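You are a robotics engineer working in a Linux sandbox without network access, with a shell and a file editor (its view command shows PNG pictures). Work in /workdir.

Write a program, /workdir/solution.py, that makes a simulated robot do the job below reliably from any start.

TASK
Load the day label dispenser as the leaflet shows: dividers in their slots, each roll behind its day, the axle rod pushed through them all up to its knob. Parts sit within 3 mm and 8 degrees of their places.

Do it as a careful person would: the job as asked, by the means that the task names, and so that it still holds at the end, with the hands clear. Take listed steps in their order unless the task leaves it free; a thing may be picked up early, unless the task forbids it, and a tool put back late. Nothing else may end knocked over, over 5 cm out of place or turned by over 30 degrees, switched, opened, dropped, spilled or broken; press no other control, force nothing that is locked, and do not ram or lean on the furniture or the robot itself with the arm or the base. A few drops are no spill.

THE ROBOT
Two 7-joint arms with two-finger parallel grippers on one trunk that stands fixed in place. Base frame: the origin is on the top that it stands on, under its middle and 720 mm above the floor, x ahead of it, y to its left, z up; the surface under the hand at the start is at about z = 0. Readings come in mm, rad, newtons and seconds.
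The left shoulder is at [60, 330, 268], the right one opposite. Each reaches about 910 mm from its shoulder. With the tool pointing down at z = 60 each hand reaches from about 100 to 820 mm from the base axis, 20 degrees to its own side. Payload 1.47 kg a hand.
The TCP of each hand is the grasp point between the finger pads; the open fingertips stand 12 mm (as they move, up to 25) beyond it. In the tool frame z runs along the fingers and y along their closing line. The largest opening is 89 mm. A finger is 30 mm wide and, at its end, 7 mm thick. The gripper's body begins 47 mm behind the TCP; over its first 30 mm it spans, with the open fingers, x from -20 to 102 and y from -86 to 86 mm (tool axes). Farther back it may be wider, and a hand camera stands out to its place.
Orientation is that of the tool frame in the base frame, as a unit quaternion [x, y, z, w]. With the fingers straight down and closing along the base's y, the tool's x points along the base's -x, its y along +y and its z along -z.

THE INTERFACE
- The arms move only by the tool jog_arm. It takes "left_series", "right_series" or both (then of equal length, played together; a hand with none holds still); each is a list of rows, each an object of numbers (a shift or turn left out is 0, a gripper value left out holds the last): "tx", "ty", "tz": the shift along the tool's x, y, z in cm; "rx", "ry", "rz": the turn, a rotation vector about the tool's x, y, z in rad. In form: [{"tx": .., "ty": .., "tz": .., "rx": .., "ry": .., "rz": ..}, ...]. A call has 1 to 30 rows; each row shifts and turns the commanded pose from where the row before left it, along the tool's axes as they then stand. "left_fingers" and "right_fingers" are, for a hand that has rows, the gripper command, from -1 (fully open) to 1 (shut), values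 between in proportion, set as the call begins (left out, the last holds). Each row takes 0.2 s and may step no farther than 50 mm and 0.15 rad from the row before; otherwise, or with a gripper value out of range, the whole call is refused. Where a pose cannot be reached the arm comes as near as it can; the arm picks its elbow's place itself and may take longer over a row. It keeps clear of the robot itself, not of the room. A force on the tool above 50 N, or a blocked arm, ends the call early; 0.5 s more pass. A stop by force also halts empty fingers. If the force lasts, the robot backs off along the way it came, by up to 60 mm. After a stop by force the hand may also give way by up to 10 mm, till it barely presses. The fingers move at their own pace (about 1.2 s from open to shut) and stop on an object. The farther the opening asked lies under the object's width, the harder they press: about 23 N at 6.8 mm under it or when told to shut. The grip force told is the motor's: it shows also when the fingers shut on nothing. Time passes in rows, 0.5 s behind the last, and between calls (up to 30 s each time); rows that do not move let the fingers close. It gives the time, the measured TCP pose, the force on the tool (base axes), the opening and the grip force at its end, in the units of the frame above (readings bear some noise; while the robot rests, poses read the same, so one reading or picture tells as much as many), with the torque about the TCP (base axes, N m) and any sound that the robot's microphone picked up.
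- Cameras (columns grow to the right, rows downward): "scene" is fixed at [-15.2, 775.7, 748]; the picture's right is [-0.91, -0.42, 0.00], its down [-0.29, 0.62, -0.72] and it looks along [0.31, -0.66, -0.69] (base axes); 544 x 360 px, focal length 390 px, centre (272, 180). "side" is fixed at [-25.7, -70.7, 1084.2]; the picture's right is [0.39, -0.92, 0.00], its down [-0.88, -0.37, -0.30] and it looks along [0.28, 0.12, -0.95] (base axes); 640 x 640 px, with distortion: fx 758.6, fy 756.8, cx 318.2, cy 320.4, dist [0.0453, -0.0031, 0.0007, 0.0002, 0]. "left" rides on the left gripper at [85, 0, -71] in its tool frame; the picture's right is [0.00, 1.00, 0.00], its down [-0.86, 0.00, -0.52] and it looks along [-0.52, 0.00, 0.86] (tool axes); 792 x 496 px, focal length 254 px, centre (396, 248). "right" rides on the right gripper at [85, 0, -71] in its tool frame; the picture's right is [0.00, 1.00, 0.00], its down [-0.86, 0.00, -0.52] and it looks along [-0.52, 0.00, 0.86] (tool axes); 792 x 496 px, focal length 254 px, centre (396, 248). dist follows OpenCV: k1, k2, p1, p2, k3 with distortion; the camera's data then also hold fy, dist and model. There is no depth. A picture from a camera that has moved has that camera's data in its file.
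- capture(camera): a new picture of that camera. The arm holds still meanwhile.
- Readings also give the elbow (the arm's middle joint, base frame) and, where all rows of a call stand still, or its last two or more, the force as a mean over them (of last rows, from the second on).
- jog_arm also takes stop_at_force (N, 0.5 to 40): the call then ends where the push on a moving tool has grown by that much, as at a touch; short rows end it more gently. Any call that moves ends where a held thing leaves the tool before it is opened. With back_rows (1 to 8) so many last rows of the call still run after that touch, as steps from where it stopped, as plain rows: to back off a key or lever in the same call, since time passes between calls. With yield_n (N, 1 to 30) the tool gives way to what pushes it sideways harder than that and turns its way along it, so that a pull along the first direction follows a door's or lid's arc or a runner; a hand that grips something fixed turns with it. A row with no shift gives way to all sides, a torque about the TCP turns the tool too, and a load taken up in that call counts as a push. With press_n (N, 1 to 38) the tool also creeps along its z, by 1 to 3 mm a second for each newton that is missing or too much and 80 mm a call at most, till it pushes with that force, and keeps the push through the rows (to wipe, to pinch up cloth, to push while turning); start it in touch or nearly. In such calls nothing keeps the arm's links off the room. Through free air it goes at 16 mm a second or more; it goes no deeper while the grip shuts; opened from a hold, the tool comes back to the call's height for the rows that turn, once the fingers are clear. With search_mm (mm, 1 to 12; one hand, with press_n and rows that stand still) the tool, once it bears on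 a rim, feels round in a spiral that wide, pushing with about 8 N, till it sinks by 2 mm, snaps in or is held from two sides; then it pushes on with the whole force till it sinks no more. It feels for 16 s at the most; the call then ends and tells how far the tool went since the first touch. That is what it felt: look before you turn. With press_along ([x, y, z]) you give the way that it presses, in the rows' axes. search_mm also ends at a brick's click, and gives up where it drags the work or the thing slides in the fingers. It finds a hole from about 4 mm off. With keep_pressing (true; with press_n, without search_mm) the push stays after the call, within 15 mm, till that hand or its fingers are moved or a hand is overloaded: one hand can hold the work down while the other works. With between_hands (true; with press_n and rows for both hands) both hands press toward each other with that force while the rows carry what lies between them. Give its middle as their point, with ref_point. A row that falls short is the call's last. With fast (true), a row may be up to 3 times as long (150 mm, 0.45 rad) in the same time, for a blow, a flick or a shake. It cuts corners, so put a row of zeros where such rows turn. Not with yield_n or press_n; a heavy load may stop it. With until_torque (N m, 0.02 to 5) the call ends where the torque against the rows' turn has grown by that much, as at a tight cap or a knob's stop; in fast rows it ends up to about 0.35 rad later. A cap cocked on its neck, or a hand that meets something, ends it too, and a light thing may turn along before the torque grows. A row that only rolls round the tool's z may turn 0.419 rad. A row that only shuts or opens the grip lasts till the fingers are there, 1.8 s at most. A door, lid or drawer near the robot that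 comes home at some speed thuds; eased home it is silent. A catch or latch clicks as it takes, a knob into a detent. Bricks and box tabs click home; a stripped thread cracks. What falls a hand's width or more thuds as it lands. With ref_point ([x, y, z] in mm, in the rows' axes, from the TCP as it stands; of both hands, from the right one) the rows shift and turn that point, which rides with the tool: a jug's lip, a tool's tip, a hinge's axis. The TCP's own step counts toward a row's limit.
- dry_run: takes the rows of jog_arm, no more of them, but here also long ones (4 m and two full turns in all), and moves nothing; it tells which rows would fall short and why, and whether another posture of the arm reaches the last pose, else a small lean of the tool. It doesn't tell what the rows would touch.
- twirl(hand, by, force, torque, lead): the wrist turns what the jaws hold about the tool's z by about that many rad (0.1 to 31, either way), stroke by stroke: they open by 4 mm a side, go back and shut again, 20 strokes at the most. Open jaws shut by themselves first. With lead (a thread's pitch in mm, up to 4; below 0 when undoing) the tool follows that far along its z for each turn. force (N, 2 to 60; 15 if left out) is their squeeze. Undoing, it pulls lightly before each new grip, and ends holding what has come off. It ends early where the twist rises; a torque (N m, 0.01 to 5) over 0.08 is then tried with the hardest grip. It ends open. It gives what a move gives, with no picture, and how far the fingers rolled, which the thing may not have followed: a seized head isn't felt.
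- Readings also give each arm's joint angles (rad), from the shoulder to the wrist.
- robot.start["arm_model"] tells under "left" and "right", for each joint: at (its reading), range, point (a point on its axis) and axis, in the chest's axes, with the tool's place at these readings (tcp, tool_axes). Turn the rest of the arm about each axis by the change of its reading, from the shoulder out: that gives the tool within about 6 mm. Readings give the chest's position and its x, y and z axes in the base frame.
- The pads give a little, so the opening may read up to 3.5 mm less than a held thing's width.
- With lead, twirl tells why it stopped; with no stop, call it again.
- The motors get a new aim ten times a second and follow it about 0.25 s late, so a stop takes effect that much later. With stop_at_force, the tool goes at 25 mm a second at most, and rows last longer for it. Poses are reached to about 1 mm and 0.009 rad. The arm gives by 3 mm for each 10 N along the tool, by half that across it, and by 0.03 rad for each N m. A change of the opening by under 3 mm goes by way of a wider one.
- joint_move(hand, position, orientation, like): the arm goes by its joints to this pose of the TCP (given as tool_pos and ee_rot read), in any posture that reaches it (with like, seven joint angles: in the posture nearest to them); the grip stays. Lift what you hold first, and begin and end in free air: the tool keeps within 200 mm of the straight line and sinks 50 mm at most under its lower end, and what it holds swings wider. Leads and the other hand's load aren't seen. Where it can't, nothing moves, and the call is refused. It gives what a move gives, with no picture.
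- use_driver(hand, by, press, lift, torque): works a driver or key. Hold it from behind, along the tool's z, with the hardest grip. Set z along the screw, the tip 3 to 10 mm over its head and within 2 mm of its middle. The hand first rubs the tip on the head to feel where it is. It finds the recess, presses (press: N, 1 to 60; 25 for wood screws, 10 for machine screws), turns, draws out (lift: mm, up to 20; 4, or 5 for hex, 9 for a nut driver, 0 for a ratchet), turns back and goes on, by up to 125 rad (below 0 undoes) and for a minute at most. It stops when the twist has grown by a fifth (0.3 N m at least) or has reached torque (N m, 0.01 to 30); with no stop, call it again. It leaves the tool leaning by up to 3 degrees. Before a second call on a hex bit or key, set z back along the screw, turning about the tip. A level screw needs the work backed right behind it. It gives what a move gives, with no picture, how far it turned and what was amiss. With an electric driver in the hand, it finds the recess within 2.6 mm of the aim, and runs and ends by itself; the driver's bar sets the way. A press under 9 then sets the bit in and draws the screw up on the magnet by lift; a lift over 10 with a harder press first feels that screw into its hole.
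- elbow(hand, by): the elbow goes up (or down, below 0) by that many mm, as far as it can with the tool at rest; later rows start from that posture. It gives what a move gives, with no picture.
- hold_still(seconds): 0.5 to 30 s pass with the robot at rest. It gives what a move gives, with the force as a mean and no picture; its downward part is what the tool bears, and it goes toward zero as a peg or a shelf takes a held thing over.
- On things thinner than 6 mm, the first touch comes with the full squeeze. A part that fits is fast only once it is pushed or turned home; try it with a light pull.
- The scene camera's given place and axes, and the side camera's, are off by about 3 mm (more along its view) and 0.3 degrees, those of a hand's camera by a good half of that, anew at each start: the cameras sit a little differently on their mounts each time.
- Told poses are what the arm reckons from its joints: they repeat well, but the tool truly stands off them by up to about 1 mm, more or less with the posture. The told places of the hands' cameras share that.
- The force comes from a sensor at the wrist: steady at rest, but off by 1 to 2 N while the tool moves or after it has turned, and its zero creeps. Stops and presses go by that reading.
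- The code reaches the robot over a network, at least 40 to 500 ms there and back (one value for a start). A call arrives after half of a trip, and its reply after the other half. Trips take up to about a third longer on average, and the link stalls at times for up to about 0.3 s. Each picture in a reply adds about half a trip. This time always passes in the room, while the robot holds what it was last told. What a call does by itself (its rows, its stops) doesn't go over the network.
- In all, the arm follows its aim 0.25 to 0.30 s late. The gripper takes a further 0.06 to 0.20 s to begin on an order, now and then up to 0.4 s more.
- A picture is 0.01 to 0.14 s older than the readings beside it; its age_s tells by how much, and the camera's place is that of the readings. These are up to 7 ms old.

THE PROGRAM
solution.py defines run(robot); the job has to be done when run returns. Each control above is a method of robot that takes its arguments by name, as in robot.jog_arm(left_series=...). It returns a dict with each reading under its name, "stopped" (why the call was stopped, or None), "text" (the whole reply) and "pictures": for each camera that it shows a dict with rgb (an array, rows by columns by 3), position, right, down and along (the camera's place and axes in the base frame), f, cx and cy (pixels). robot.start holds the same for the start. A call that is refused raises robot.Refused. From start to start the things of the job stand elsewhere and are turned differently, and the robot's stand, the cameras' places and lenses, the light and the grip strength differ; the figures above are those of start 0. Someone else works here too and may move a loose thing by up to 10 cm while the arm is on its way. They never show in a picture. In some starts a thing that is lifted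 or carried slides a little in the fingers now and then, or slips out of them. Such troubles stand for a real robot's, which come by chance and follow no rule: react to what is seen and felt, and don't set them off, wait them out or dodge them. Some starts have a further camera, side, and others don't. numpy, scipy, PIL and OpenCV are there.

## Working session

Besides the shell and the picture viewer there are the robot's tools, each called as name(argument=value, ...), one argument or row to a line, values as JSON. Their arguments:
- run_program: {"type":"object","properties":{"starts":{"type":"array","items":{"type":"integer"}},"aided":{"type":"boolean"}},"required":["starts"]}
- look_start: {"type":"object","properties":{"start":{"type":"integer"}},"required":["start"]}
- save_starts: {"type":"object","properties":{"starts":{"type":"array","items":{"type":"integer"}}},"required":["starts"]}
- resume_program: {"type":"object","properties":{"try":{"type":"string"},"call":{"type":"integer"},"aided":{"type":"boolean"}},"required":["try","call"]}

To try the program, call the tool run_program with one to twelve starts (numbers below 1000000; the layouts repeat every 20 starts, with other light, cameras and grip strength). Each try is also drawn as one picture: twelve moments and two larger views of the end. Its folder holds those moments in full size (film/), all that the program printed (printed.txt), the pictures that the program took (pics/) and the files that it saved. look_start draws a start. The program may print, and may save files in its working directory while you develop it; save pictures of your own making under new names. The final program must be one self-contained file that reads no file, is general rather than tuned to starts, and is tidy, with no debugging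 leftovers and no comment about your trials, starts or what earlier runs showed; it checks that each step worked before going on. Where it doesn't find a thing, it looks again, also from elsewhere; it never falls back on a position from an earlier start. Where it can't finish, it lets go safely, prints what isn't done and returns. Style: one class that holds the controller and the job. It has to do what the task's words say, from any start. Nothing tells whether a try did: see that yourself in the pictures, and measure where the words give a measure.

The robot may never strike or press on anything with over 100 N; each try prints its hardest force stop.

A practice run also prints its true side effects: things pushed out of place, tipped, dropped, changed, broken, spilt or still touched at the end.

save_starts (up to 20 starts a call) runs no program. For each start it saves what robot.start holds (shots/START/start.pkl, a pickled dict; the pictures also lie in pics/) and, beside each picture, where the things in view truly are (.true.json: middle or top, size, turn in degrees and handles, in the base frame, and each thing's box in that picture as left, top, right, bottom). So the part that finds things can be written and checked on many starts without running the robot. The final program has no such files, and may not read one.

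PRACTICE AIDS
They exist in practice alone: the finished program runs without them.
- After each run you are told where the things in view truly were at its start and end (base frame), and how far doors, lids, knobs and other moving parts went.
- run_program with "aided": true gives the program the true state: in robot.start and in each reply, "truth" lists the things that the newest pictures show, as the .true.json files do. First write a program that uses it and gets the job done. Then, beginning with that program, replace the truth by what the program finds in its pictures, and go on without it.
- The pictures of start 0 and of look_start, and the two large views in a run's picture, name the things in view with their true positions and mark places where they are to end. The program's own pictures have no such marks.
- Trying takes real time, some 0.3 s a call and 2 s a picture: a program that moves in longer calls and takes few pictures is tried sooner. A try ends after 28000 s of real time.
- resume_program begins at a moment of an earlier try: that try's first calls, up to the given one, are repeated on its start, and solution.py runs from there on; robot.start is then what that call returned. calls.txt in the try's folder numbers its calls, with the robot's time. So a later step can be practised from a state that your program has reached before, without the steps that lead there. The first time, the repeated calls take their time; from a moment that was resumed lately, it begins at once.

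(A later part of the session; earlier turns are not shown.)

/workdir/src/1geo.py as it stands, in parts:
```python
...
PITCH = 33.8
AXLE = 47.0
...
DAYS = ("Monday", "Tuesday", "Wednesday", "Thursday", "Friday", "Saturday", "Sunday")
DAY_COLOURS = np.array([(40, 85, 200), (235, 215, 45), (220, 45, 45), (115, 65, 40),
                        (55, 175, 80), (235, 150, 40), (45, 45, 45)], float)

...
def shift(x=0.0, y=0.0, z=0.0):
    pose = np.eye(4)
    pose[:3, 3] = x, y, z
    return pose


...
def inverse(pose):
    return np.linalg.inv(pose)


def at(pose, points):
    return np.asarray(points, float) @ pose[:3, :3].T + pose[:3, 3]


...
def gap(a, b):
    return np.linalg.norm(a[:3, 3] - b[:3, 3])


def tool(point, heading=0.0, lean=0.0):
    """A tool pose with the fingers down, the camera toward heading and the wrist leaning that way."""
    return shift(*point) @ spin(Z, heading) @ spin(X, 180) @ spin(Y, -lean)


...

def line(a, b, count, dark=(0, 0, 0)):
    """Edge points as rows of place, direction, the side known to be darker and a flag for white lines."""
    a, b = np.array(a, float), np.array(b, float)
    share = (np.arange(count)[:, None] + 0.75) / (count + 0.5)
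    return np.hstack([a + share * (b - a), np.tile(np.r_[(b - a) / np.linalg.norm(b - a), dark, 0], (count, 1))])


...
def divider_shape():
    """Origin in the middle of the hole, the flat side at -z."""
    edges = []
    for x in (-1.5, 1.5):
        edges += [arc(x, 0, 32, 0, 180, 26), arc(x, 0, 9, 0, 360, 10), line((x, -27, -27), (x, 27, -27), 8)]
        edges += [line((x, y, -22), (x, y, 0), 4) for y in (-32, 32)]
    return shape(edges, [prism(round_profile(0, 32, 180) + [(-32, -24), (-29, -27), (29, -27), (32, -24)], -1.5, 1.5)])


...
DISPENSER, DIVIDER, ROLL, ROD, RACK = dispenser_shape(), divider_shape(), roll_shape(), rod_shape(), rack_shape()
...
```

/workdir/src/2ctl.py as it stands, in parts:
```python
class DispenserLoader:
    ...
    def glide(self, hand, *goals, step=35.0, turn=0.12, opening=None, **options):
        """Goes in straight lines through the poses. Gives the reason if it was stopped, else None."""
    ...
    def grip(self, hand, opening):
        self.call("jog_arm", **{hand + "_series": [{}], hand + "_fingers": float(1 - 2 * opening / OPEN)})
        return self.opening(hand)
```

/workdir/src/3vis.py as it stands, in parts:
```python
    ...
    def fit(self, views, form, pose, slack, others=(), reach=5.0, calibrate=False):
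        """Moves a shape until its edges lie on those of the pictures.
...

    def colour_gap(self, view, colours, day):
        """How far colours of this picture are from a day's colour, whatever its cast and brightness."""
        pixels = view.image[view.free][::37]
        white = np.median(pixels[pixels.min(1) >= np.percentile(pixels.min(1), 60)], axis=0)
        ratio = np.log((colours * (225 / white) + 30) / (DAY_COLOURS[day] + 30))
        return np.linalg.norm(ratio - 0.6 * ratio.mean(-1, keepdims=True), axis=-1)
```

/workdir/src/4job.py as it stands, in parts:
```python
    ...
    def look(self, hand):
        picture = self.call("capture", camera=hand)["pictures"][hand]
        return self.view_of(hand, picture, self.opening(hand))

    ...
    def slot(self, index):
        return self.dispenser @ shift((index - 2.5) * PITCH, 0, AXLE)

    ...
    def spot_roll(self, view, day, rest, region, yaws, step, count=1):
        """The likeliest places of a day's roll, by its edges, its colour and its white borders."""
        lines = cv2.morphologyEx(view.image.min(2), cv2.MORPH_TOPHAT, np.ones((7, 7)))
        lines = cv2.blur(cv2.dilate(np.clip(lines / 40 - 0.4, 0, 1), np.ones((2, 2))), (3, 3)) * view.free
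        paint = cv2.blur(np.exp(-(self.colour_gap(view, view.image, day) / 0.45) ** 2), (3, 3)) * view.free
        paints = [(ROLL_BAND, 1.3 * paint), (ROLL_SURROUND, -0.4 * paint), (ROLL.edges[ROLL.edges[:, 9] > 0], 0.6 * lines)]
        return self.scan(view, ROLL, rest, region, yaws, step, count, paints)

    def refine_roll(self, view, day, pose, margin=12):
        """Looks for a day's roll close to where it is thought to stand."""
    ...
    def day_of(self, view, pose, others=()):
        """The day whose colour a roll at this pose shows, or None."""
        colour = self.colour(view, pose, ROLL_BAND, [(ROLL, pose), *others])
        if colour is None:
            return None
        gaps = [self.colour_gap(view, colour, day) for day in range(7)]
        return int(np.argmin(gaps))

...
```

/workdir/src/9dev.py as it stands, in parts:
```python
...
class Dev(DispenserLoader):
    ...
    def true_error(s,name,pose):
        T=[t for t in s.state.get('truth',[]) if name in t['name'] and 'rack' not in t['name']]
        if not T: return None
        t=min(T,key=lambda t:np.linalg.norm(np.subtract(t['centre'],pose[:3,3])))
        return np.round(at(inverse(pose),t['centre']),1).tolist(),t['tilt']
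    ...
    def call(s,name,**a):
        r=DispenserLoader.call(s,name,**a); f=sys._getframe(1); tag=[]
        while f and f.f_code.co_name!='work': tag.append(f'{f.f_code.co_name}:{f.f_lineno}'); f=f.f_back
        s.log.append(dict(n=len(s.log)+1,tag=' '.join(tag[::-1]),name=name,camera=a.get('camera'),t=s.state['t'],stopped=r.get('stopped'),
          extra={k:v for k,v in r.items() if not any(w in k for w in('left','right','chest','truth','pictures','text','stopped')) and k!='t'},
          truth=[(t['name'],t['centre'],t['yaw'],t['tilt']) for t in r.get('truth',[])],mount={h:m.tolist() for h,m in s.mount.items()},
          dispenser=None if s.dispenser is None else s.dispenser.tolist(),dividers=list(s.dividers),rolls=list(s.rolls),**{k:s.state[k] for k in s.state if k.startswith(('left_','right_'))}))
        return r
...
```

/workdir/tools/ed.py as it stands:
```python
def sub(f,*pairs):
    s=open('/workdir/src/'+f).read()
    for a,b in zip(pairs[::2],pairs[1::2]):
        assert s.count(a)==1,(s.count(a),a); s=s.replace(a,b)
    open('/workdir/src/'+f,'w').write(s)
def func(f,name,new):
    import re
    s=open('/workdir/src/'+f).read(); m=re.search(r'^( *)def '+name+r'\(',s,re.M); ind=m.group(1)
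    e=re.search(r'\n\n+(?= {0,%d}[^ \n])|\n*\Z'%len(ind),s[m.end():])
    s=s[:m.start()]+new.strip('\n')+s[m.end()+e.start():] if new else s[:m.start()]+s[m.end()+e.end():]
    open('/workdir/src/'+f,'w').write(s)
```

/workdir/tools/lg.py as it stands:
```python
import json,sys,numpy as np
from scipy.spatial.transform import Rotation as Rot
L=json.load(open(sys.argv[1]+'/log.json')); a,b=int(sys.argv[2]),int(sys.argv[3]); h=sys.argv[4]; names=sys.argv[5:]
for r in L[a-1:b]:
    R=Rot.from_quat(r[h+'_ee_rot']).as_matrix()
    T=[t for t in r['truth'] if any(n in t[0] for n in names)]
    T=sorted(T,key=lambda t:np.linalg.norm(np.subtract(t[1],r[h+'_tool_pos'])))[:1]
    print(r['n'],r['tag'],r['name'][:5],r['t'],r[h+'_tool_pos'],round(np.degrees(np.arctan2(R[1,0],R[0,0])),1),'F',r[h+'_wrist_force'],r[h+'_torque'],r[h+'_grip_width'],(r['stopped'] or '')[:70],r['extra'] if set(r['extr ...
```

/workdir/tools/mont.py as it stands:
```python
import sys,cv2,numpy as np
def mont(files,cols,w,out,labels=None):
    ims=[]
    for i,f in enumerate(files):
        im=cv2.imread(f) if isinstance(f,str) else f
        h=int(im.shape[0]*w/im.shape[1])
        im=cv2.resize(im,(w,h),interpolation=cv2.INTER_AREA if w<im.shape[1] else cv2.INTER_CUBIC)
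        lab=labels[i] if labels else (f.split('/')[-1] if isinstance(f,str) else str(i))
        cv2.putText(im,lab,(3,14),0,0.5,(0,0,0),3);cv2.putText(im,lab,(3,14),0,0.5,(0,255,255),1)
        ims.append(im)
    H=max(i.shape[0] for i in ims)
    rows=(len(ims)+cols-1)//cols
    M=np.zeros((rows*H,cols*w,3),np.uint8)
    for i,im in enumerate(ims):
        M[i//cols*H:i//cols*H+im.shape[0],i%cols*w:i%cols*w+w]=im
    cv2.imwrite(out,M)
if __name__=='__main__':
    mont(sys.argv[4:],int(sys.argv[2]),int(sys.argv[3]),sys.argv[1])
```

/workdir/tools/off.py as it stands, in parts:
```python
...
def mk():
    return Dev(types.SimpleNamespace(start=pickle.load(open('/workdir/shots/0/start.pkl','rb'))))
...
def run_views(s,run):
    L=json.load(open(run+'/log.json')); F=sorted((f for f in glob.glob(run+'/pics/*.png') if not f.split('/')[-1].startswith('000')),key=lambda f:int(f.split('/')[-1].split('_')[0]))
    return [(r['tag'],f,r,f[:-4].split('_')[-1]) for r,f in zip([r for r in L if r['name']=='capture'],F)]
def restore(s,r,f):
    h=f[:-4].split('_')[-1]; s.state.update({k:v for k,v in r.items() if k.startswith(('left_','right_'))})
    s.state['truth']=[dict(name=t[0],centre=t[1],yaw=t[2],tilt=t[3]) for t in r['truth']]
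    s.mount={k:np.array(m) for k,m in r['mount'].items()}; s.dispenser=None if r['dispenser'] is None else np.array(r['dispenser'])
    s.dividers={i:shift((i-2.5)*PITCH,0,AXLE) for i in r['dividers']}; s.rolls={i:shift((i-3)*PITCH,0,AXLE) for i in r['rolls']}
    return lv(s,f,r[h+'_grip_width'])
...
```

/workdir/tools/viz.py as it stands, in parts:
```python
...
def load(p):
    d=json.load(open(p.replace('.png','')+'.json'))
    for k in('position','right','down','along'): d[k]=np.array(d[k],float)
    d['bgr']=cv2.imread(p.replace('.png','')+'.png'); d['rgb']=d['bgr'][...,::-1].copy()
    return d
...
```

```bash
cd /workdir; cat > tmp/e.py <<'E'
exec(open('/workdir/tools/ed.py').read())
sub('1geo.py','''DAY_COLOURS = np.array([(40, 85, 200), (235, 215, 45), (220, 45, 45), (115, 65, 40),
                        (55, 175, 80), (235, 150, 40), (45, 45, 45)], float)''','''DAY_COLOURS = np.array([(47, 83, 180), (228, 205, 35), (215, 50, 45), (115, 60, 32),
                        (65, 168, 82), (222, 120, 28), (35, 33, 32)], float)''',
'''line((x, -27, -27), (x, 27, -27), 8)]
        edges += [line((x, y, -22), (x, y, 0), 4) for y in (-32, 32)]''','''line((x, -27, -27), (x, 27, -27), 22)]
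        edges += [line((x, y, -23), (x, y, 0), 8) for y in (-32, 32)]''',
'''def line(a, b, count''','''def tint(colours):
    """Hue and strength of colours, and with less weight their brightness."""
    high, low = colours.max(-1, keepdims=True), colours.min(-1, keepdims=True)
    return np.concatenate([(colours - low) / (high - low + 40), 0.4 * np.log(high + 40)], -1)


def line(a, b, count''')
func('3vis.py','colour_gap','''
    def colour_gap(self, view, colours, day):
        """How far colours of this picture are from a day's colour, whatever its cast and brightness."""
        pixels = view.image[view.free][::37]
        white = np.median(pixels[pixels.min(1) >= np.percentile(pixels.min(1), 60)], axis=0)
        return np.linalg.norm(tint(colours * (225 / white)) - tint(DAY_COLOURS[day]), axis=-1)
''')
sub('4job.py','day) / 0.45) ** 2)','day) / 0.3) ** 2)')
E
python3 tmp/e.py; cat > tmp/a.py <<'E'
exec(open('/workdir/tools/off.py').read())
for run in sorted(glob.glob('runs/012_*'))[int(sys.argv[1])::2]:
  s=mk()
  for t,f,r,h in run_views(s,run):
    if 'find_rolls' in t:
        v=restore(s,r,f); t0=time.time(); out=[]
        for day in range(7):
            T=[t for t in s.state['truth'] if DAYS[day].lower() in t['name']]
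            P_=s.spot_roll(v, day, shift(z=35), (110, 450, 120, 660), np.arange(-180, 0, 10.0), 4, 4)
            good=[p for p in P_ if gap(p.pose,shift(*T[0]['centre']))<10][:1]; bad=[p for p in P_ if gap(p.pose,shift(*T[0]['centre']))>25 and s.day_of(v,p.pose)==day][:1]
            o=f'{day}:'
            for p in good+bad:
                q=s.refine_roll(v,day,p.pose,4); ft=s.fit([v],ROLL,q.pose,(1,1,.1,0,0,1),reach=2)
                o+=f"{'+' if p in good else ' BAD'}{p.score:.2f}/{q.score:.2f}/{ft.share:.2f}"+('' if s.day_of(v,q.pose)==day else '?')
            out.append(o)
        print(run[-2:],' '.join(out),round(time.time()-t0))
        break
E
python3 tmp/a.py 0 > tmp/o0 & python3 tmp/a.py 1 > tmp/o1; wait; cat tmp/o0 tmp/o1
```

```text
43 0:+1.87/2.00/0.54 1:+1.83/1.88/0.61 2:+2.06/2.13/0.52 3:+1.59/1.58/0.45 4:+1.82/1.90/0.47 5:+1.82/1.87/0.54 6: BAD1.43/1.49/0.37 13Traceback (most recent call last):
  File "/workdir/tmp/a.py", line 14, in <module>
    o+=f"{'+' if p in good else ' BAD'}{p.score:.2f}/{q.score:.2f}/{ft.share:.2f}"+('' if s.day_of(v,q.pose)==day else '?')
                 ^^^^^^^^^
ValueError: The truth value of an array with more than one element is ambiguous. Use a.any() or a.all()
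Traceback (most recent call last):
  File "/workdir/tmp/a.py", line 14, in <module>
    o+=f"{'+' if p in good else ' BAD'}{p.score:.2f}/{q.score:.2f}/{ft.share:.2f}"+('' if s.day_of(v,q.pose)==day else '?')
                 ^^^^^^^^^
ValueError: The truth value of an array with more than one element is ambiguous. Use a.any() or a.all()
```

```bash
cd /workdir; sed -i "s/'+' if p in good else/'+' if any(p is g for g in good) else/; s/if ' *\$//" tmp/a.py; sed -i "s/(1,1,.1,0,0,1),reach=2)/(1,1,.1,0,0,1),reach=2); w=np.round(p.pose[:2,3]).astype(int).tolist()/; s/else '?')\$/else '?')+('' if any(p is g for g in good) else str(w))/" tmp/a.py; python3 tmp/a.py 0 > tmp/o0 & python3 tmp/a.py 1 > tmp/o1; wait; cat tmp/o0 tmp/o1; python3 tools/mont.py tmp/m.png 2 700 $(python3 - <<'E'
exec(open('/workdir/tools/off.py').read())
for st in (43,49,53,45): print([f for t,f,r,h in run_views(None,f'runs/012_start{st}') if 'find_rolls' in t][0])
E
)
```

```text
43 0:+1.87/2.00/0.54 1:+1.83/1.88/0.61 2:+2.06/2.13/0.52 3:+1.59/1.58/0.45 4:+1.82/1.90/0.47 5:+1.82/1.87/0.54 6: BAD1.43/1.49/0.37[226, 420] 11
45 0:+1.83/2.06/0.61 1:+1.80/1.97/0.60 2:+1.92/1.94/0.47 3:+1.64/1.90/0.49 4:+1.76/1.90/0.48 5:+1.45/1.59/0.49 6:+1.37/1.51/0.65 BAD1.29/1.34/0.35[230, 436] 11
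47 0:+1.70/1.94/0.67 1:+1.90/2.04/0.67 2:+1.87/2.14/0.53 3:+1.29/1.35/0.65 4:+1.89/1.96/0.51 5:+1.77/2.01/0.67 6:+1.47/1.67/0.62 BAD1.27/1.34/0.30[206, 436] 11
49 0:+1.78/2.02/0.57 1:+1.73/2.02/0.65 2:+1.88/1.97/0.46 3:+1.73/1.84/0.67 BAD1.11/1.11/0.32[214, 316] 4:+1.64/1.90/0.61 5:+1.37/1.53/0.57 6:+1.41/1.55/0.66 BAD1.41/1.44/0.38[230, 432] 11
51 0:+1.79/2.03/0.56 1:+1.87/2.10/0.63 2:+1.91/2.06/0.56 3:+1.66/1.82/0.55 4:+1.72/1.91/0.54 5:+1.80/1.88/0.59 6:+1.59/1.66/0.65 BAD1.39/1.38/0.32[246, 436] 11
53 0:+1.65/1.96/0.47 1:+1.79/2.14/0.69 2:+1.87/2.13/0.61 3:+1.74/1.84/0.49 4:+1.81/1.97/0.49 5:+1.90/2.00/0.62 6:+1.32/1.55/0.52 BAD1.36/1.34/0.40[230, 396] 12
44 0:+1.70/1.95/0.60 1:+1.86/2.06/0.66 2:+1.81/1.96/0.57 3:+1.73/1.85/0.68 4:+1.72/1.91/0.58 5:+1.70/1.86/0.62 6:+1.53/1.66/0.65 BAD1.44/1.45/0.37[250, 428] 11
46 0:+1.90/2.00/0.48 1:+1.71/2.03/0.67 2:+1.89/1.94/0.53 3:+1.73/1.82/0.45 4:+1.73/1.91/0.55 5:+1.77/1.86/0.62 6:+1.50/1.60/0.48 BAD1.27/1.40/0.41[234, 400] 11
48 0:+1.89/1.97/0.76 1:+1.67/1.98/0.76 2:+1.76/1.95/0.59 3:+1.70/1.86/0.66 BAD1.12/1.05/0.09[290, 660] 4:+1.69/1.95/0.66 5:+1.14/1.30/0.69? 6:+1.53/1.56/0.65 BAD1.34/1.42/0.43[222, 424] 12
50 0:+1.72/2.03/0.68 1:+1.92/2.06/0.72 2:+1.77/1.97/0.58 3:+1.74/1.87/0.61 4:+1.69/1.93/0.61 5:+1.76/1.86/0.60 6:+1.48/1.70/0.71 BAD1.36/1.37/0.23[254, 420] 11
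52 0:+1.65/1.96/0.63 1:+1.66/1.92/0.72 2:+1.68/1.98/0.57 3:+1.72/1.78/0.73 BAD1.14/1.05/0.13[290, 660] 4:+1.70/1.83/0.69 5:+1.21/1.43/0.65 6:+1.45/1.61/0.61 BAD1.34/1.38/0.37[218, 432] 11
54 0:+1.81/1.91/0.46 1:+1.49/1.53/0.64 2:+1.85/1.91/0.52 3:+1.65/1.75/0.62 BAD1.32/1.32/0.25[206, 248] 4:+1.61/1.84/0.51 5:+1.71/1.80/0.54 6:+1.45/1.62/0.59 11
```

View /workdir/tmp/m.png

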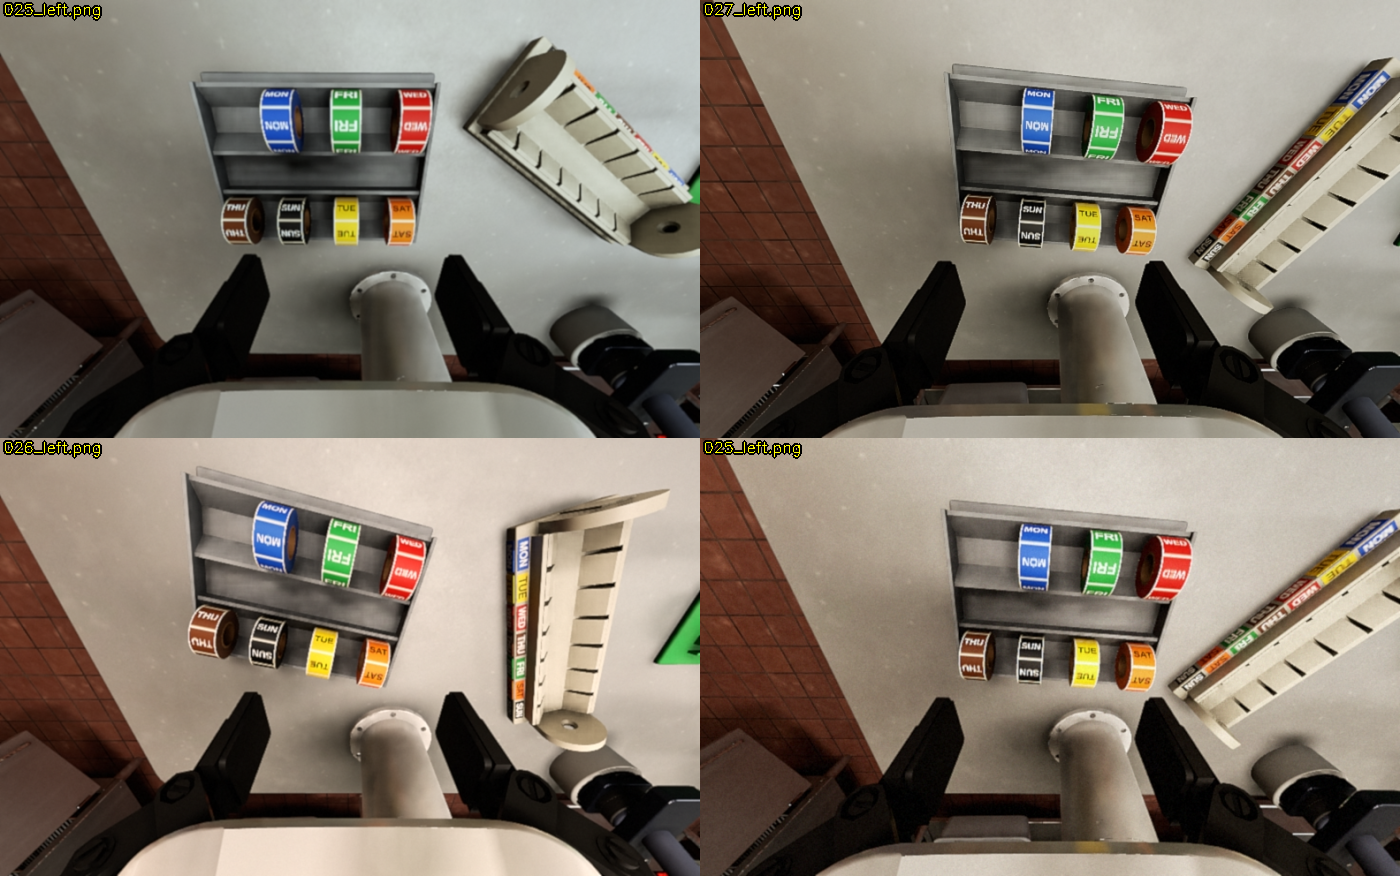

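```bash
cd /workdir; cat > tmp/a.py <<'E'
import json,numpy as np
for s in (43,45,47,48,49,50,51,52,53,54):
    L=json.load(open(f'runs/012_start{s}/log.json'))
    for i,r in enumerate(L):
        if r['tag'].startswith('set_divider:779'):
            out=[]
            p=np.array(r['right_tool_pos'])
            for q in L[i-2:i+4]:
                t=min((t for t in q['truth'] if t[0]=='divider'),key=lambda t:np.linalg.norm(t[1]-p)); out.append(f"{t[1][1]:.0f}/{t[1][2]:.0f}/{t[3]}")
            if t[3]>1 or s in(47,52): print(s,len(r['dividers']),' '.join(out),'F',L[i-2]['right_wrist_force'],L[i-1]['right_wrist_force'],r['right_wrist_force'],'w',r['right_grip_width'],'dy',np.round([q['right_tool_pos'][1]-p[1] for q in L[i-3:i+2]],1))
E
python3 tmp/a.py
```

```text
47 0 233/51/2 233/52/2 233/50/0 233/50/0 233/50/0 233/50/0 F [0.7, -0.3, 0.4] [2.4, -0.7, -0.6] [-0.1, -0.1, 0.1] w 5.9 dy [ 0.3 -0.1 -0.2  0.  -0.3]
47 1 200/51/2 200/52/2 199/50/0 199/50/0 199/50/0 199/50/0 F [0.0, -0.3, 0.6] [0.2, 0.0, -0.1] [0.0, -0.1, -0.1] w 7.6 dy [0.  0.1 0.1 0.  0.3]
47 2 166/50/2 166/51/2 166/50/0 165/50/0 165/50/0 165/50/0 F [-0.9, -1.1, 0.8] [-1.1, -2.1, -1.1] [-0.3, 0.1, 0.3] w 6.4 dy [ 0.4 -0.4 -0.3  0.  -0.3]
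47 3 132/51/2 132/52/2 133/50/2 133/50/3 133/50/3 133/50/3 F [-0.3, -0.6, 0.4] [0.1, -0.1, -0.5] [0.2, 0.2, 0.1] w 7.3 dy [0.4 0.2 0.  0.  0.4]
47 4 98/50/0 98/50/0 99/50/2 99/50/2 99/50/2 99/50/2 F [-0.2, -0.8, 0.2] [-0.6, -2.0, -0.9] [-0.3, 0.3, -0.1] w 7.3 dy [-0.3 -0.5 -0.3  0.   0.2]
47 5 65/50/1 65/50/1 66/50/3 66/50/3 66/50/3 66/50/3 F [-0.2, -0.7, 0.2] [-0.3, -2.0, -0.6] [-0.2, 0.2, -0.2] w 7.6 dy [ 0.4 -0.2 -0.2  0.   0.5]
50 0 180/50/1 180/51/1 181/50/2 178/49/4 178/49/4 178/49/4 F [0.1, 0.0, 0.5] [0.2, 0.1, -0.4] [0.1, -0.1, 0.0] w 6.9 dy [-0.6 -0.2  0.   0.  -0.3]
50 4 44/50/0 44/51/0 43/50/2 43/50/4 43/50/4 43/50/4 F [-0.1, 0.2, 0.6] [-0.1, 0.2, -0.4] [0.1, 0.1, -0.1] w 7.6 dy [-0.1 -0.1 -0.1  0.  -0.7]
50 5 11/50/0 11/50/0 10/50/2 10/50/2 10/50/2 10/50/2 F [0.0, 0.6, 0.1] [0.2, 0.4, -0.3] [0.0, 0.1, 0.0] w 7.1 dy [-0.2 -0.2 -0.2  0.  -0.5]
51 0 189/50/1 189/50/1 188/50/2 186/49/6 186/49/6 186/49/6 F [0.1, -0.6, 2.3] [0.0, 0.2, -0.2] [0.4, 0.0, -0.1] w 6.1 dy [ 0.1  0.2  0.   0.  -0.2]
52 0 170/50/2 170/51/2 169/50/2 167/49/6 167/49/6 167/49/6 F [-0.3, -0.3, 0.6] [-0.2, -0.3, -0.6] [-0.1, -0.3, -0.2] w 7.2 dy [ 0.7  0.1 -0.3  0.   0.2]
52 1 136/50/0 136/50/0 136/50/0 136/50/0 136/50/0 136/50/0 F [-3.1, -0.2, 2.2] [-2.7, 0.4, -0.3] [0.2, 0.2, 0.2] w 7.2 dy [-0.7 -0.5 -0.5  0.  -0.6]
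52 2 103/50/0 102/50/1 103/50/2 102/50/0 102/50/0 102/50/0 F [-3.1, -0.6, 1.6] [-2.4, 0.3, -0.7] [0.0, 0.0, 0.1] w 6.9 dy [0.  1.  0.3 0.  0.4]
52 3 69/50/0 69/50/0 70/50/3 66/49/6 66/49/6 66/49/6 F [-0.6, -0.2, 0.3] [-1.2, 0.1, -1.0] [0.1, 0.1, -0.1] w 7.5 dy [ 0.1  0.   0.   0.  -0.5]
52 4 35/50/1 35/51/1 35/50/0 35/50/0 35/50/0 35/50/0 F [-3.1, -0.7, 1.7] [-2.8, -0.1, -1.0] [-0.1, 0.0, 0.1] w 6.3 dy [0.7 0.2 0.  0.  0. ]
52 5 2/50/0 1/50/0 1/50/0 1/50/0 1/50/0 1/50/0 F [-3.5, -0.5, 2.4] [-2.6, 0.4, -1.0] [0.2, 0.1, 0.0] w 6.0 dy [-0.2  0.1 -0.4  0.  -0.5]
53 1 204/50/1 204/51/2 205/50/2 203/50/2 203/50/2 203/50/2 F [1.3, -0.1, 0.7] [2.4, 0.2, -0.9] [-0.1, 0.1, 0.0] w 6.8 dy [-0.2  0.  -0.2  0.  -0.4]
53 3 136/50/0 136/50/1 135/50/3 135/50/4 135/50/4 135/50/4 F [0.0, 0.2, 3.3] [0.4, 2.5, 0.2] [0.2, 0.1, 0.1] w 6.0 dy [0.  1.3 0.9 0.  0.4]
```

```bash
cd /workdir; sed -n 1,6p runs/012_start52/calls.txt | cut -c1-150; sed -n 38,48p runs/012_start52/calls.txt | cut -c1-150; python3 tools/lg.py runs/012_start52 40 46 right divider | cut -c1-200; cat tools/ex2lib.py | head -30
```

```text
1 1.8 s jog_arm
2 3.1 s jog_arm
3 6.2 s joint_move
4 11.6 s joint_move
5 11.8 s capture
6 15.8 s joint_move
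38 72.1 s jog_arm
39 72.3 s capture
40 72.6 s capture
41 74.0 s jog_arm
42 77.4 s jog_arm
43 78.3 s jog_arm
44 79.8 s jog_arm
45 81.5 s jog_arm
46 82.9 s jog_arm
47 83.0 s capture
48 85.4 s joint_move
40 set_divider:768 see_held_divider:744 look:486 captu 72.1 [277.4, 168.6, 132.7] -4.4 F [-0.1, -0.4, -0.7] [0.06, 0.0, -0.02] 2.7   [([271.0, 170.0, 110.0], -94.0, 1)]
41 set_divider:770 glide:270 jog_a 74.0 [278.8, 169.8, 97.5] -4.3 F [0.2, 0.0, 0.0] [0.02, 0.01, -0.01] 2.7  {'head pan, tilt': [0.133, 1.129]} [([271.0, 171.0, 74.0], -94.0, 2)]
42 set_divider:771 glide:270 jog_a 77.4 [278.2, 169.2, 73.4] -4.4 F [-0.3, -0.3, 0.6] [0.02, -0.01, -0.03] 2.7 stopped in row 13 (right hand): the force on the tool changed by as mu {'head pan, tilt':
43 set_divider:778 glide:270 jog_a 78.3 [278.0, 168.8, 74.6] -4.3 F [-0.2, -0.3, -0.6] [0.03, 0.0, -0.01] 2.7  {'head pan, tilt': [0.133, 1.129]} [([270.0, 170.0, 51.0], -94.0, 2)]
44 set_divider:779 grip:288 jog_a 79.8 [278.0, 169.1, 75.0] -4.3 F [-0.1, -0.3, -0.2] [0.03, -0.01, -0.02] 7.2  {'head pan, tilt': [0.133, 1.129]} [([269.0, 169.0, 50.0], -94.0, 2)]
45 set_divider:780 glide:270 jog_a 81.5 [278.2, 169.3, 110.1] -4.3 F [0.1, 0.1, -0.3] [0.0, 0.02, -0.01] 7.2  {'head pan, tilt': [0.133, 1.129]} [([269.0, 167.0, 49.0], -94.0, 6)]
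46 set_divider:781 glide:270 jog_a 82.9 [278.7, 169.7, 144.5] -4.5 F [-0.1, -0.2, -0.2] [0.02, 0.01, -0.02] 20.1  {'head pan, tilt': [0.133, 1.129]} [([269.0, 167.0, 49.0], -94.0, 6)]
Z=np.array([0,0,1.])
def U(a): return np.array([np.cos(np.radians(a)),np.sin(np.radians(a)),0])
class Y(X):
    def __init__(s,robot):
        X.__init__(s,robot); s.A={h:Arm(robot.start,h) for h in('left','right')} if 'arm_model' in robot.start else None
        s.cmd={h:X.pose(s,h) for h in('left','right')}; s.quiet=False
    def real(s,h): return X.pose(s,h)
    def pose(s,h): return s.cmd[h]
    def rep(s,tag,h,p,R,o):
        p1,R1=s.real(h)
        if not s.quiet: print(tag,h,np.round(p,1),'err',np.round(p1-p,1),np.round(np.degrees(Rot.from_matrix(R1@R.T).as_rotvec()),2),'STOP' if o['stopped'] else '',o[h+'_wrist_force'],o[h+'_torque'],o[h+'_grip_width'],o['t'],[v for k,v in o.items() if 'sound' in k or 'hear' in k])
    def jm(s,h,p,R,q=None):
        p=np.array(p,float)
        if q is None: q=s.A[h].upright(p,R)
        o=s.note(s.r.joint_move(hand=h,position=p.tolist(),orientation=Rot.from_matrix(R).as_quat().tolist(),like=list(map(float,q))))
        s.cmd[h]=(p,R); s.rep('jm',h,p,R,o)
    def move(s,h,p,R,fingers=None,step=40,turn=0.13,**kw):
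        p=np.array(p,float); p0=s.cmd[h][0]; rows=s.rows(h,p,R,step,turn)
        for i in range(0,len(rows),30):
            a={h+'_series':rows[i:i+30]}
            if fingers is not None: a[h+'_fingers']=fingers
            o=s.note(s.r.jog_arm(**a,**kw))
            if o['stopped']: break
        s.cmd[h]=(p,R)
        if o['stopped']:
            d=(p-p0)/np.linalg.norm(p-p0); s.cmd[h]=(p0+d*((s.real(h)[0]-p0)@d),R); print('   ',o['stopped'][:150])
        s.rep('mv',h,p,R,o); return o
    def tr(s,*names):
        print('   truth',[(t['name'][:3],t['centre'],t['yaw'],t['tilt']) for t in s.last.get('truth',[]) if any(n in t['name'] for n in names)])
```

```bash
cd /workdir; cat > tools/xp.py <<'E'
# usage: xp.py RUN CALL body.py  -> solution.py that restores state at that call and runs body(j)
import sys,json,pickle
run,n,body=sys.argv[1],int(sys.argv[2]),sys.argv[3]
r=json.load(open(run+'/log.json'))[n-1]
src=''.join(open('/workdir/src/'+f).read() for f in('1geo.py','2ctl.py','3vis.py','4job.py','9dev.py'))
keep={k:r.get(k) for k in('mount','dispenser','dividers','rolls','rack','waiting','home')}
am=pickle.load(open('/workdir/shots/0/start.pkl','rb'))
src+='\nSAVED=%r\n'%keep+open(body).read()+'''
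def run(robot):
    j=Dev(robot); j.mount={h:np.array(m) for h,m in SAVED['mount'].items()}; j.dispenser=np.array(SAVED['dispenser'])
    j.dividers={i:shift((i-2.5)*PITCH,0,AXLE) for i in SAVED['dividers']}; j.rolls={i:shift((i-3)*PITCH,0,AXLE) for i in SAVED['rolls']}
    if SAVED['rack']: j.rack=np.array(SAVED['rack'])
    if SAVED['home']: j.home=np.array(SAVED['home'])
    if SAVED['waiting']: j.waiting={int(d):np.array(p) for d,p in SAVED['waiting'].items()}
    try: work(j)
    except Setback as e: print('SETBACK',e)
    except Exception: print(traceback.format_exc()[-700:])
    finally: json.dump(j.log,open('log.json','w')); open('notes.txt','w').write('\\n'.join(j.notes)+'\\n')
'''
open('/workdir/solution.py','w').write(src)
E
cat > tmp/x1.py <<'E'
def work(j):
    h='right'; held=inverse(tool((0,-4,0),90,20)@shift(z=-28)); S=j.slot(0)
    def tr():
        e,t=j.true_error('divider',S@shift(z=2.5)); return f'{e[0]:+.1f}/{t}'
    j.grip(h,7); j.look(h)
    def regrip():
        j.glide(h,shift(z=40)@S@inverse(held),opening=22); j.glide(h,S@inverse(held),step=10); j.grip(h,0)
    j.grip(h,0)
    for lift,op in ((1.5,7),(0,7),(-0.7,7),(0,12),(0,6)):
        out=[]
        for x in (-0.9,-0.45,0,0.45,0.9):
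            seat=S@shift(x)@inverse(held)
            j.glide(h,shift(z=8)@seat,step=4); j.glide(h,shift(z=-2.5)@seat,step=2,stop_at_force=5)
            j.glide(h,shift(z=lift)@j.aim[h]); f=j.state['right_wrist_force']
            j.grip(h,op); a=tr(); j.glide(h,shift(z=36)@j.aim[h],step=8); b=tr()
            pinch=S@shift(x)@tool((0,0,0),90,20)@shift(z=-53.2)
            j.glide(h,shift(z=12)@pinch,opening=24); j.glide(h,pinch,step=4); w=j.grip(h,0); c=tr(); j.grip(h,op); j.glide(h,shift(z=12)@pinch,step=4); d=tr()
            out.append(f'[{f[1]:.0f},{f[2]:.0f} {a} {b} | {c} {d}]'); regrip()
        print(lift,op,*out)
E
python3 tools/xp.py runs/012_start52 42 tmp/x1.py
```

```text
(no output)
```

resume_program(
  try="runs/012_start52",
  call=42,
  aided=true,
)

```text
start 52: the program ran to its end; ended at 553 s after 328 calls; force stops 0; side effects: divider is still touched; picture: runs/013_start52/film.png
truly, at the start (base frame, mm): label dispenser middle [258.0, 86.0, 40.0], turned -94.0 degrees; monday label roll middle [309.0, 402.0, 35.0], turned -4.0 degrees; tuesday label roll middle [201.0, 352.0, 35.0], turned -4.0 degrees; wednesday label roll middle [300.0, 286.0, 35.0], turned -4.0 degrees; thursday label roll middle [210.0, 468.0, 35.0], turned -4.0 degrees; friday label roll middle [305.0, 344.0, 35.0], turned -4.0 degrees; saturday label roll middle [197.0, 294.0, 35.0], turned -4.0 degrees; sunday label roll middle [206.0, 410.0, 35.0], turned -4.0 degrees; divider middle [223.0, -127.0, 38.0], turned -94.0 degrees; divider middle [220.0, -167.0, 38.0], turned -94.0 degrees; divider middle [218.0, -207.0, 38.0], turned -94.0 degrees; divider middle [215.0, -247.0, 38.0], turned -94.0 degrees; divider middle [213.0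, -287.0, 38.0], turned -94.0 degrees; divider middle [211.0, -327.0, 38.0], turned -94.0 degrees; axle rod middle [312.0, -233.0, 28.0], turned 176.0 degrees; day label leaflet middle [561.0, 56.0, 133.0], turned -101.0 degrees
truly, at the end (base frame, mm): label dispenser middle [258.0, 86.0, 40.0], turned -95.0 degrees; monday label roll middle [309.0, 402.0, 35.0], turned -4.0 degrees; tuesday label roll middle [201.0, 352.0, 35.0], turned -4.0 degrees; wednesday label roll middle [300.0, 286.0, 35.0], turned -4.0 degrees; thursday label roll middle [210.0, 468.0, 35.0], turned -4.0 degrees; friday label roll middle [305.0, 344.0, 35.0], turned -4.0 degrees; saturday label roll middle [197.0, 294.0, 35.0], turned -4.0 degrees; sunday label roll middle [206.0, 410.0, 35.0], turned -4.0 degrees; divider middle [270.0, 169.0, 50.0], turned -95.0 degrees; divider middle [220.0, -167.0, 38.0], turned -94.0 degrees; divider middle [218.0, -207.0, 38.0], turned -94.0 degrees; divider middle [216.0, -247.0, 38.0], turned -94.0 degrees; divider middle [213.0, -286.0, 38.0], turned -94.0 degrees; divider middle [211.0, -326.0, 38.0], turned -94.0 degrees; axle rod middle [312.0, -233.0, 28.0], turned 176.0 degrees; roll cradle middle [256.0, 377.0, 15.0], turned -94.0 degrees
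1.5 7 [-0,-0 -1.2/2 -1.2/2 | -1.2/1 -0.2/0] [0,-0 +0.9/1 -0.1/0 | -0.1/1 -2.2/5] [0,-1 -0.1/0 -0.1/0 | -0.1/0 -0.1/0] [0,-0 -1.1/2 +2.9/5 | -0.1/1 -2.2/4] [-0,-0 -0.2/2 +0.8/0 | +0.8/1 -2.2/5]
0 7 [-0,0 -1.2/2 -0.2/0 | -0.2/1 -2.2/4] [-0,0 +0.8/1 -0.2/0 | -0.2/0 -0.2/0] [-1,4 -0.2/0 -0.2/0 | -0.2/1 +3.8/8] [-0,4 +1.8/2 +2.8/4 | +0.8/1 +2.8/5] [0,4 +0.8/0 +0.8/0 | +0.8/1 -2.2/6]
-0.7 7 [-1,2 -0.2/0 -0.2/0 | -0.2/0 +3.8/8] [1,2 +0.8/2 -0.2/0 | -0.2/1 +2.8/7] [-1,6 +0.8/2 +1.8/2 | +0.8/1 +2.8/8] [-1,6 -0.2/2 +0.8/0 | +0.8/0 +0.8/0] [0,6 +0.8/0 +0.8/0 | +0.8/1 +2.8/3]
0 12 [-0,0 -0.2/0 -0.2/0 | -0.2/1 -2.2/3] [0,0 -1.2/5 -2.2/4 | +0.8/0 +2.8/5] [0,0 +2.8/4 +2.8/4 | +0.8/0 +2.8/4] [-1,4 -2.2/5 -0.2/0 | +0.8/1 +2.8/7] [0,1 +2.8/3 +2.8/3 | +0.8/1 +2.8/4]
0 6 [-0,0 -0.2/0 -0.2/0 | -0.2/0 -0.2/0] [-1,4 +0.8/2 -0.2/0 | +0.8/1 +2.8/8] [0,0 +0.8/0 +0.8/0 | +0.8/0 +2.8/4] [1,3 +0.8/0 +0.8/0 | +0.8/0 +0.8/0] [1,4 +1.8/2 +0.8/0 | +0.8/2 +2.8/5]
```

```bash
cd /workdir; cat > tmp/x1.py <<'E'
def work(j):
    h='right'; held=inverse(tool((0,-4,0),90,20)@shift(z=-28)); S=j.slot(0)
    def tr():
        e,t=j.true_error('divider',S@shift(z=2.5)); return f'{e[0]:+.0f}/{t}'
    j.grip(h,7); j.look(h)
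    def regrip():
        j.glide(h,shift(z=40)@S@inverse(held),opening=22); j.glide(h,S@inverse(held),step=10); j.grip(h,0)
    j.grip(h,0)
    for lift,op,wait in ((0,6,2),(0,6.5,0),(0.7,6,2)):
        out=[]
        for x in (-0.6,-0.3,0,0.3,0.6,-0.6,0,0.6):
            seat=S@shift(x)@inverse(held)
            j.glide(h,shift(z=8)@seat,step=4); j.glide(h,shift(z=-2.5)@seat,step=2,stop_at_force=5)
            if lift: j.glide(h,shift(z=lift)@j.aim[h])
            j.grip(h,op)
            if wait: j.call('hold_still',seconds=wait)
            a=tr(); j.glide(h,shift(z=36)@j.aim[h],step=6); b=tr()
            pinch=S@shift(x)@tool((0,0,0),90,20)@shift(z=-53.2)
            j.glide(h,shift(z=12)@pinch,opening=24); j.glide(h,pinch,step=4); w=j.grip(h,0); j.grip(h,op); c=tr()
            if wait: j.call('hold_still',seconds=wait)
            c2=tr(); j.glide(h,shift(z=12)@pinch,step=2); d=tr()
            out.append(f'[{a} {b}|{c} {c2} {d}]'); regrip()
        print(lift,op,wait,*out)
E
python3 tools/xp.py runs/012_start52 42 tmp/x1.py
```

```text
(no output)
```

resume_program(
  try="runs/012_start52",
  call=42,
  aided=true,
)

```text
start 52: the program ran to its end; ended at 624 s after 331 calls; force stops 0; side effects: divider is still touched; picture: runs/014_start52/film.png
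truly, at the start (base frame, mm): label dispenser middle [258.0, 86.0, 40.0], turned -94.0 degrees; monday label roll middle [309.0, 402.0, 35.0], turned -4.0 degrees; tuesday label roll middle [201.0, 352.0, 35.0], turned -4.0 degrees; wednesday label roll middle [300.0, 286.0, 35.0], turned -4.0 degrees; thursday label roll middle [210.0, 468.0, 35.0], turned -4.0 degrees; friday label roll middle [305.0, 344.0, 35.0], turned -4.0 degrees; saturday label roll middle [197.0, 294.0, 35.0], turned -4.0 degrees; sunday label roll middle [206.0, 410.0, 35.0], turned -4.0 degrees; divider middle [223.0, -127.0, 38.0], turned -94.0 degrees; divider middle [220.0, -167.0, 38.0], turned -94.0 degrees; divider middle [218.0, -207.0, 38.0], turned -94.0 degrees; divider middle [215.0, -247.0, 38.0], turned -94.0 degrees; divider middle [213.0, -287.0, 38.0], turned -94.0 degrees; divider middle [211.0, -327.0, 38.0], turned -94.0 degrees; axle rod middle [312.0, -233.0, 28.0], turned 176.0 degrees; day label leaflet middle [561.0, 56.0, 133.0], turned -101.0 degrees
truly, at the end (base frame, mm): label dispenser middle [258.0, 86.0, 40.0], turned -94.0 degrees; monday label roll middle [309.0, 402.0, 35.0], turned -4.0 degrees; tuesday label roll middle [201.0, 352.0, 35.0], turned -4.0 degrees; wednesday label roll middle [300.0, 286.0, 35.0], turned -4.0 degrees; thursday label roll middle [210.0, 468.0, 35.0], turned -4.0 degrees; friday label roll middle [305.0, 344.0, 35.0], turned -4.0 degrees; saturday label roll middle [197.0, 294.0, 35.0], turned -4.0 degrees; sunday label roll middle [206.0, 410.0, 35.0], turned -4.0 degrees; divider middle [270.0, 170.0, 50.0], turned -95.0 degrees; divider middle [220.0, -167.0, 38.0], turned -94.0 degrees; divider middle [218.0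, -207.0, 38.0], turned -94.0 degrees; divider middle [216.0, -247.0, 38.0], turned -94.0 degrees; divider middle [213.0, -286.0, 38.0], turned -94.0 degrees; divider middle [211.0, -326.0, 38.0], turned -94.0 degrees; axle rod middle [312.0, -233.0, 28.0], turned 176.0 degrees; roll cradle middle [256.0, 377.0, 15.0], turned -94.0 degrees
0 6 2 [-0/0 -0/0|-0/0 -0/0 -2/4] [-0/0 -0/0|-0/0 -0/0 -0/0] [+1/2 -0/0|-0/0 -0/0 -0/0] [+1/1 -0/0|+1/1 -0/1 -0/0] [+1/2 -0/0|-0/0 -0/0 -0/0] [-0/0 -0/0|-0/0 -0/0 -2/4] [-0/0 -0/0|-1/2 -1/2 -2/4] [-0/0 -0/0|-0/0 -0/0 -0/0]
0 6.5 0 [-0/0 -0/0|-1/2 -1/2 -0/0] [-2/3 -0/0|-0/0 -0/0 +3/5] [-1/2 -0/0|-0/0 -0/0 -0/0] [-0/0 -0/0|-0/0 -0/0 -0/0] [-0/0 -0/0|-0/0 -0/0 -0/0] [-0/0 -0/0|-0/0 -0/0 +3/5] [-0/0 -0/0|-0/0 -0/0 -0/0] [-0/0 -0/0|-0/0 -0/0 -0/0]
0.7 6 2 [-0/0 -0/0|-0/0 -0/0 +3/6] [-0/0 -2/4|+1/1 +1/0 +1/0] [-0/0 -0/0|-0/0 -0/0 -0/0] [-0/0 -0/0|-0/0 -0/0 -0/0] [-0/0 -0/0|-0/0 -0/0 -0/0] [-1/3 -0/0|-0/0 -0/0 -0/0] [-1/2 -0/0|-1/2 -1/2 -2/4] [+1/2 -0/0|+1/3 +1/3 +4/8]
```

```bash
cd /workdir; cat > tmp/a.py <<'E'
exec(open('/workdir/tools/off.py').read())
import re
for run in sorted(glob.glob('runs/012_*'))+['runs/011_start41']:
    s=mk(); L=json.load(open(run+'/log.json')); N=open(run+'/notes.txt').read().split('\n'); out=[]
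    for l in N:
        if ' lowered ' in l:
            n=int(l.split()[0]); r=L[n-1]; day=len(r['rolls']); D=np.array(r['dispenser']); B=D@shift((day-3)*PITCH,0,AXLE)
            def e(r):
                T=[t for t in r['truth'] if DAYS[day].lower() in t[0]]
                return at(inverse(B),T[0][1]) if T else np.full(3,np.nan)
            a=e(r)-(0,0,17.5); b=e(L[n+2]); c=e(L[-1])
            out.append(f'[{a[0]:.1f} {a[1]:.0f} {a[2]:.0f}>{b[0]:.1f}>{c[0]:.1f}]')
    print(run[-2:],*out)
E
python3 tmp/a.py
```

```text
43 [-0.1 1 -0>-0.1>-0.1] [0.1 1 -0>0.1>0.1] [-0.5 0 -0>-0.5>-0.5] [0.4 0 1>0.4>0.4] [-0.0 1 -0>-0.0>-0.0] [0.2 0 -0>0.2>0.2] [-0.6 -2 -0>-1.6>-1.6]
44
45 [-0.2 1 -1>-0.2>-0.2] [-0.2 2 -0>-0.2>-0.2] [-0.7 2 0>-0.7>-0.7] [-0.3 0 -1>-0.3>-1.3] [-1.6 2 -1>-0.6>-0.6] [-0.2 1 2>-0.3>-0.3] [-1.3 1 1>-2.3>-2.3]
46
47 [0.1 1 -6>0.1>0.1] [-0.8 -0 -0>-0.8>-0.8] [0.5 2 -0>0.5>0.5] [0.6 0 -5>0.6>0.6] [0.1 1 0>0.1>0.1] [0.1 1 0>0.1>0.1] [0.2 -0 0>0.2>0.2]
48 [-1.0 1 -0>-0.1>-0.2] [-0.7 -1 -0>-0.7>-0.7] [-0.5 0 0>-0.7>-0.7] [0.5 -1 -0>0.5>0.5] [0.3 1 -0>0.2>0.2] [0.3 -1 -0>-0.5>-0.5] [-0.6 -1 -1>1.7>1.7]
49 [0.6 1 0>0.6>0.6] [0.1 1 1>0.1>0.1] [0.1 1 0>0.1>0.1] [-0.0 -0 0>-0.0>-0.0] [-0.5 1 -0>-0.4>-0.4] [0.6 -0 1>0.6>0.6] [0.6 -1 0>0.6>0.6]
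50 [-0.2 1 -6>1.8>0.8] [-0.1 0 -1>-0.1>-0.1] [0.2 0 -5>0.2>0.2] [-0.5 -1 41>-1.5>-1.5] [-0.3 -1 -1>-0.3>-0.3] [-0.6 -0 -0>-0.6>-0.6] [-1.0 -1 -7>-1.0>-1.0]
51 [-0.2 0 -1>-0.2>-0.2] [-0.1 -0 0>-0.1>-0.1] [-0.6 0 1>-0.6>-0.6] [-0.5 -1 1>-0.5>-0.5] [-0.3 1 0>-0.3>-0.3] [0.1 0 -0>0.1>0.1] [0.4 -2 -1>-0.6>-0.6]
52 [-0.1 1 -1>-0.1>-0.1] [0.2 1 0>0.3>0.3] [0.4 -0 -1>-0.6>-0.6] [-0.1 -1 -1>-0.2>-0.2] [-0.9 1 1>-0.8>-0.8] [0.4 1 -0>0.4>0.4] [-0.2 -1 -1>1.7>1.7]
53 [0.3 0 -1>0.3>0.3] [-0.3 1 0>-0.3>-0.3] [-0.3 2 0>-0.3>-0.3] [-0.3 1 -1>-0.3>-0.3] [-0.7 2 -0>-0.7>-0.7] [-0.5 2 1>1.5>1.5] [-0.6 -2 -0>-2.6>-2.6]
54 [0.3 1 -0>0.3>0.3] [-0.5 2 -7>0.5>0.5] [-0.2 1 -3>-0.2>-0.2] [-0.0 -1 -0>-0.0>-0.0] [0.1 2 -3>0.1>0.1] [-0.6 -1 0>0.4>0.4] [0.4 1 -8>0.4>0.4]
41 [0.2 1 -3>0.2>-1.8] [0.4 1 0>0.4>-1.6] [-0.4 1 0>-0.4>-1.4] [0.5 -1 0>-0.5>-1.5] [-0.0 1 0>1.0>-1.0] [0.2 -1 -1>1.2>-0.8] [-0.6 1 -4>-0.6>-1.6]
```

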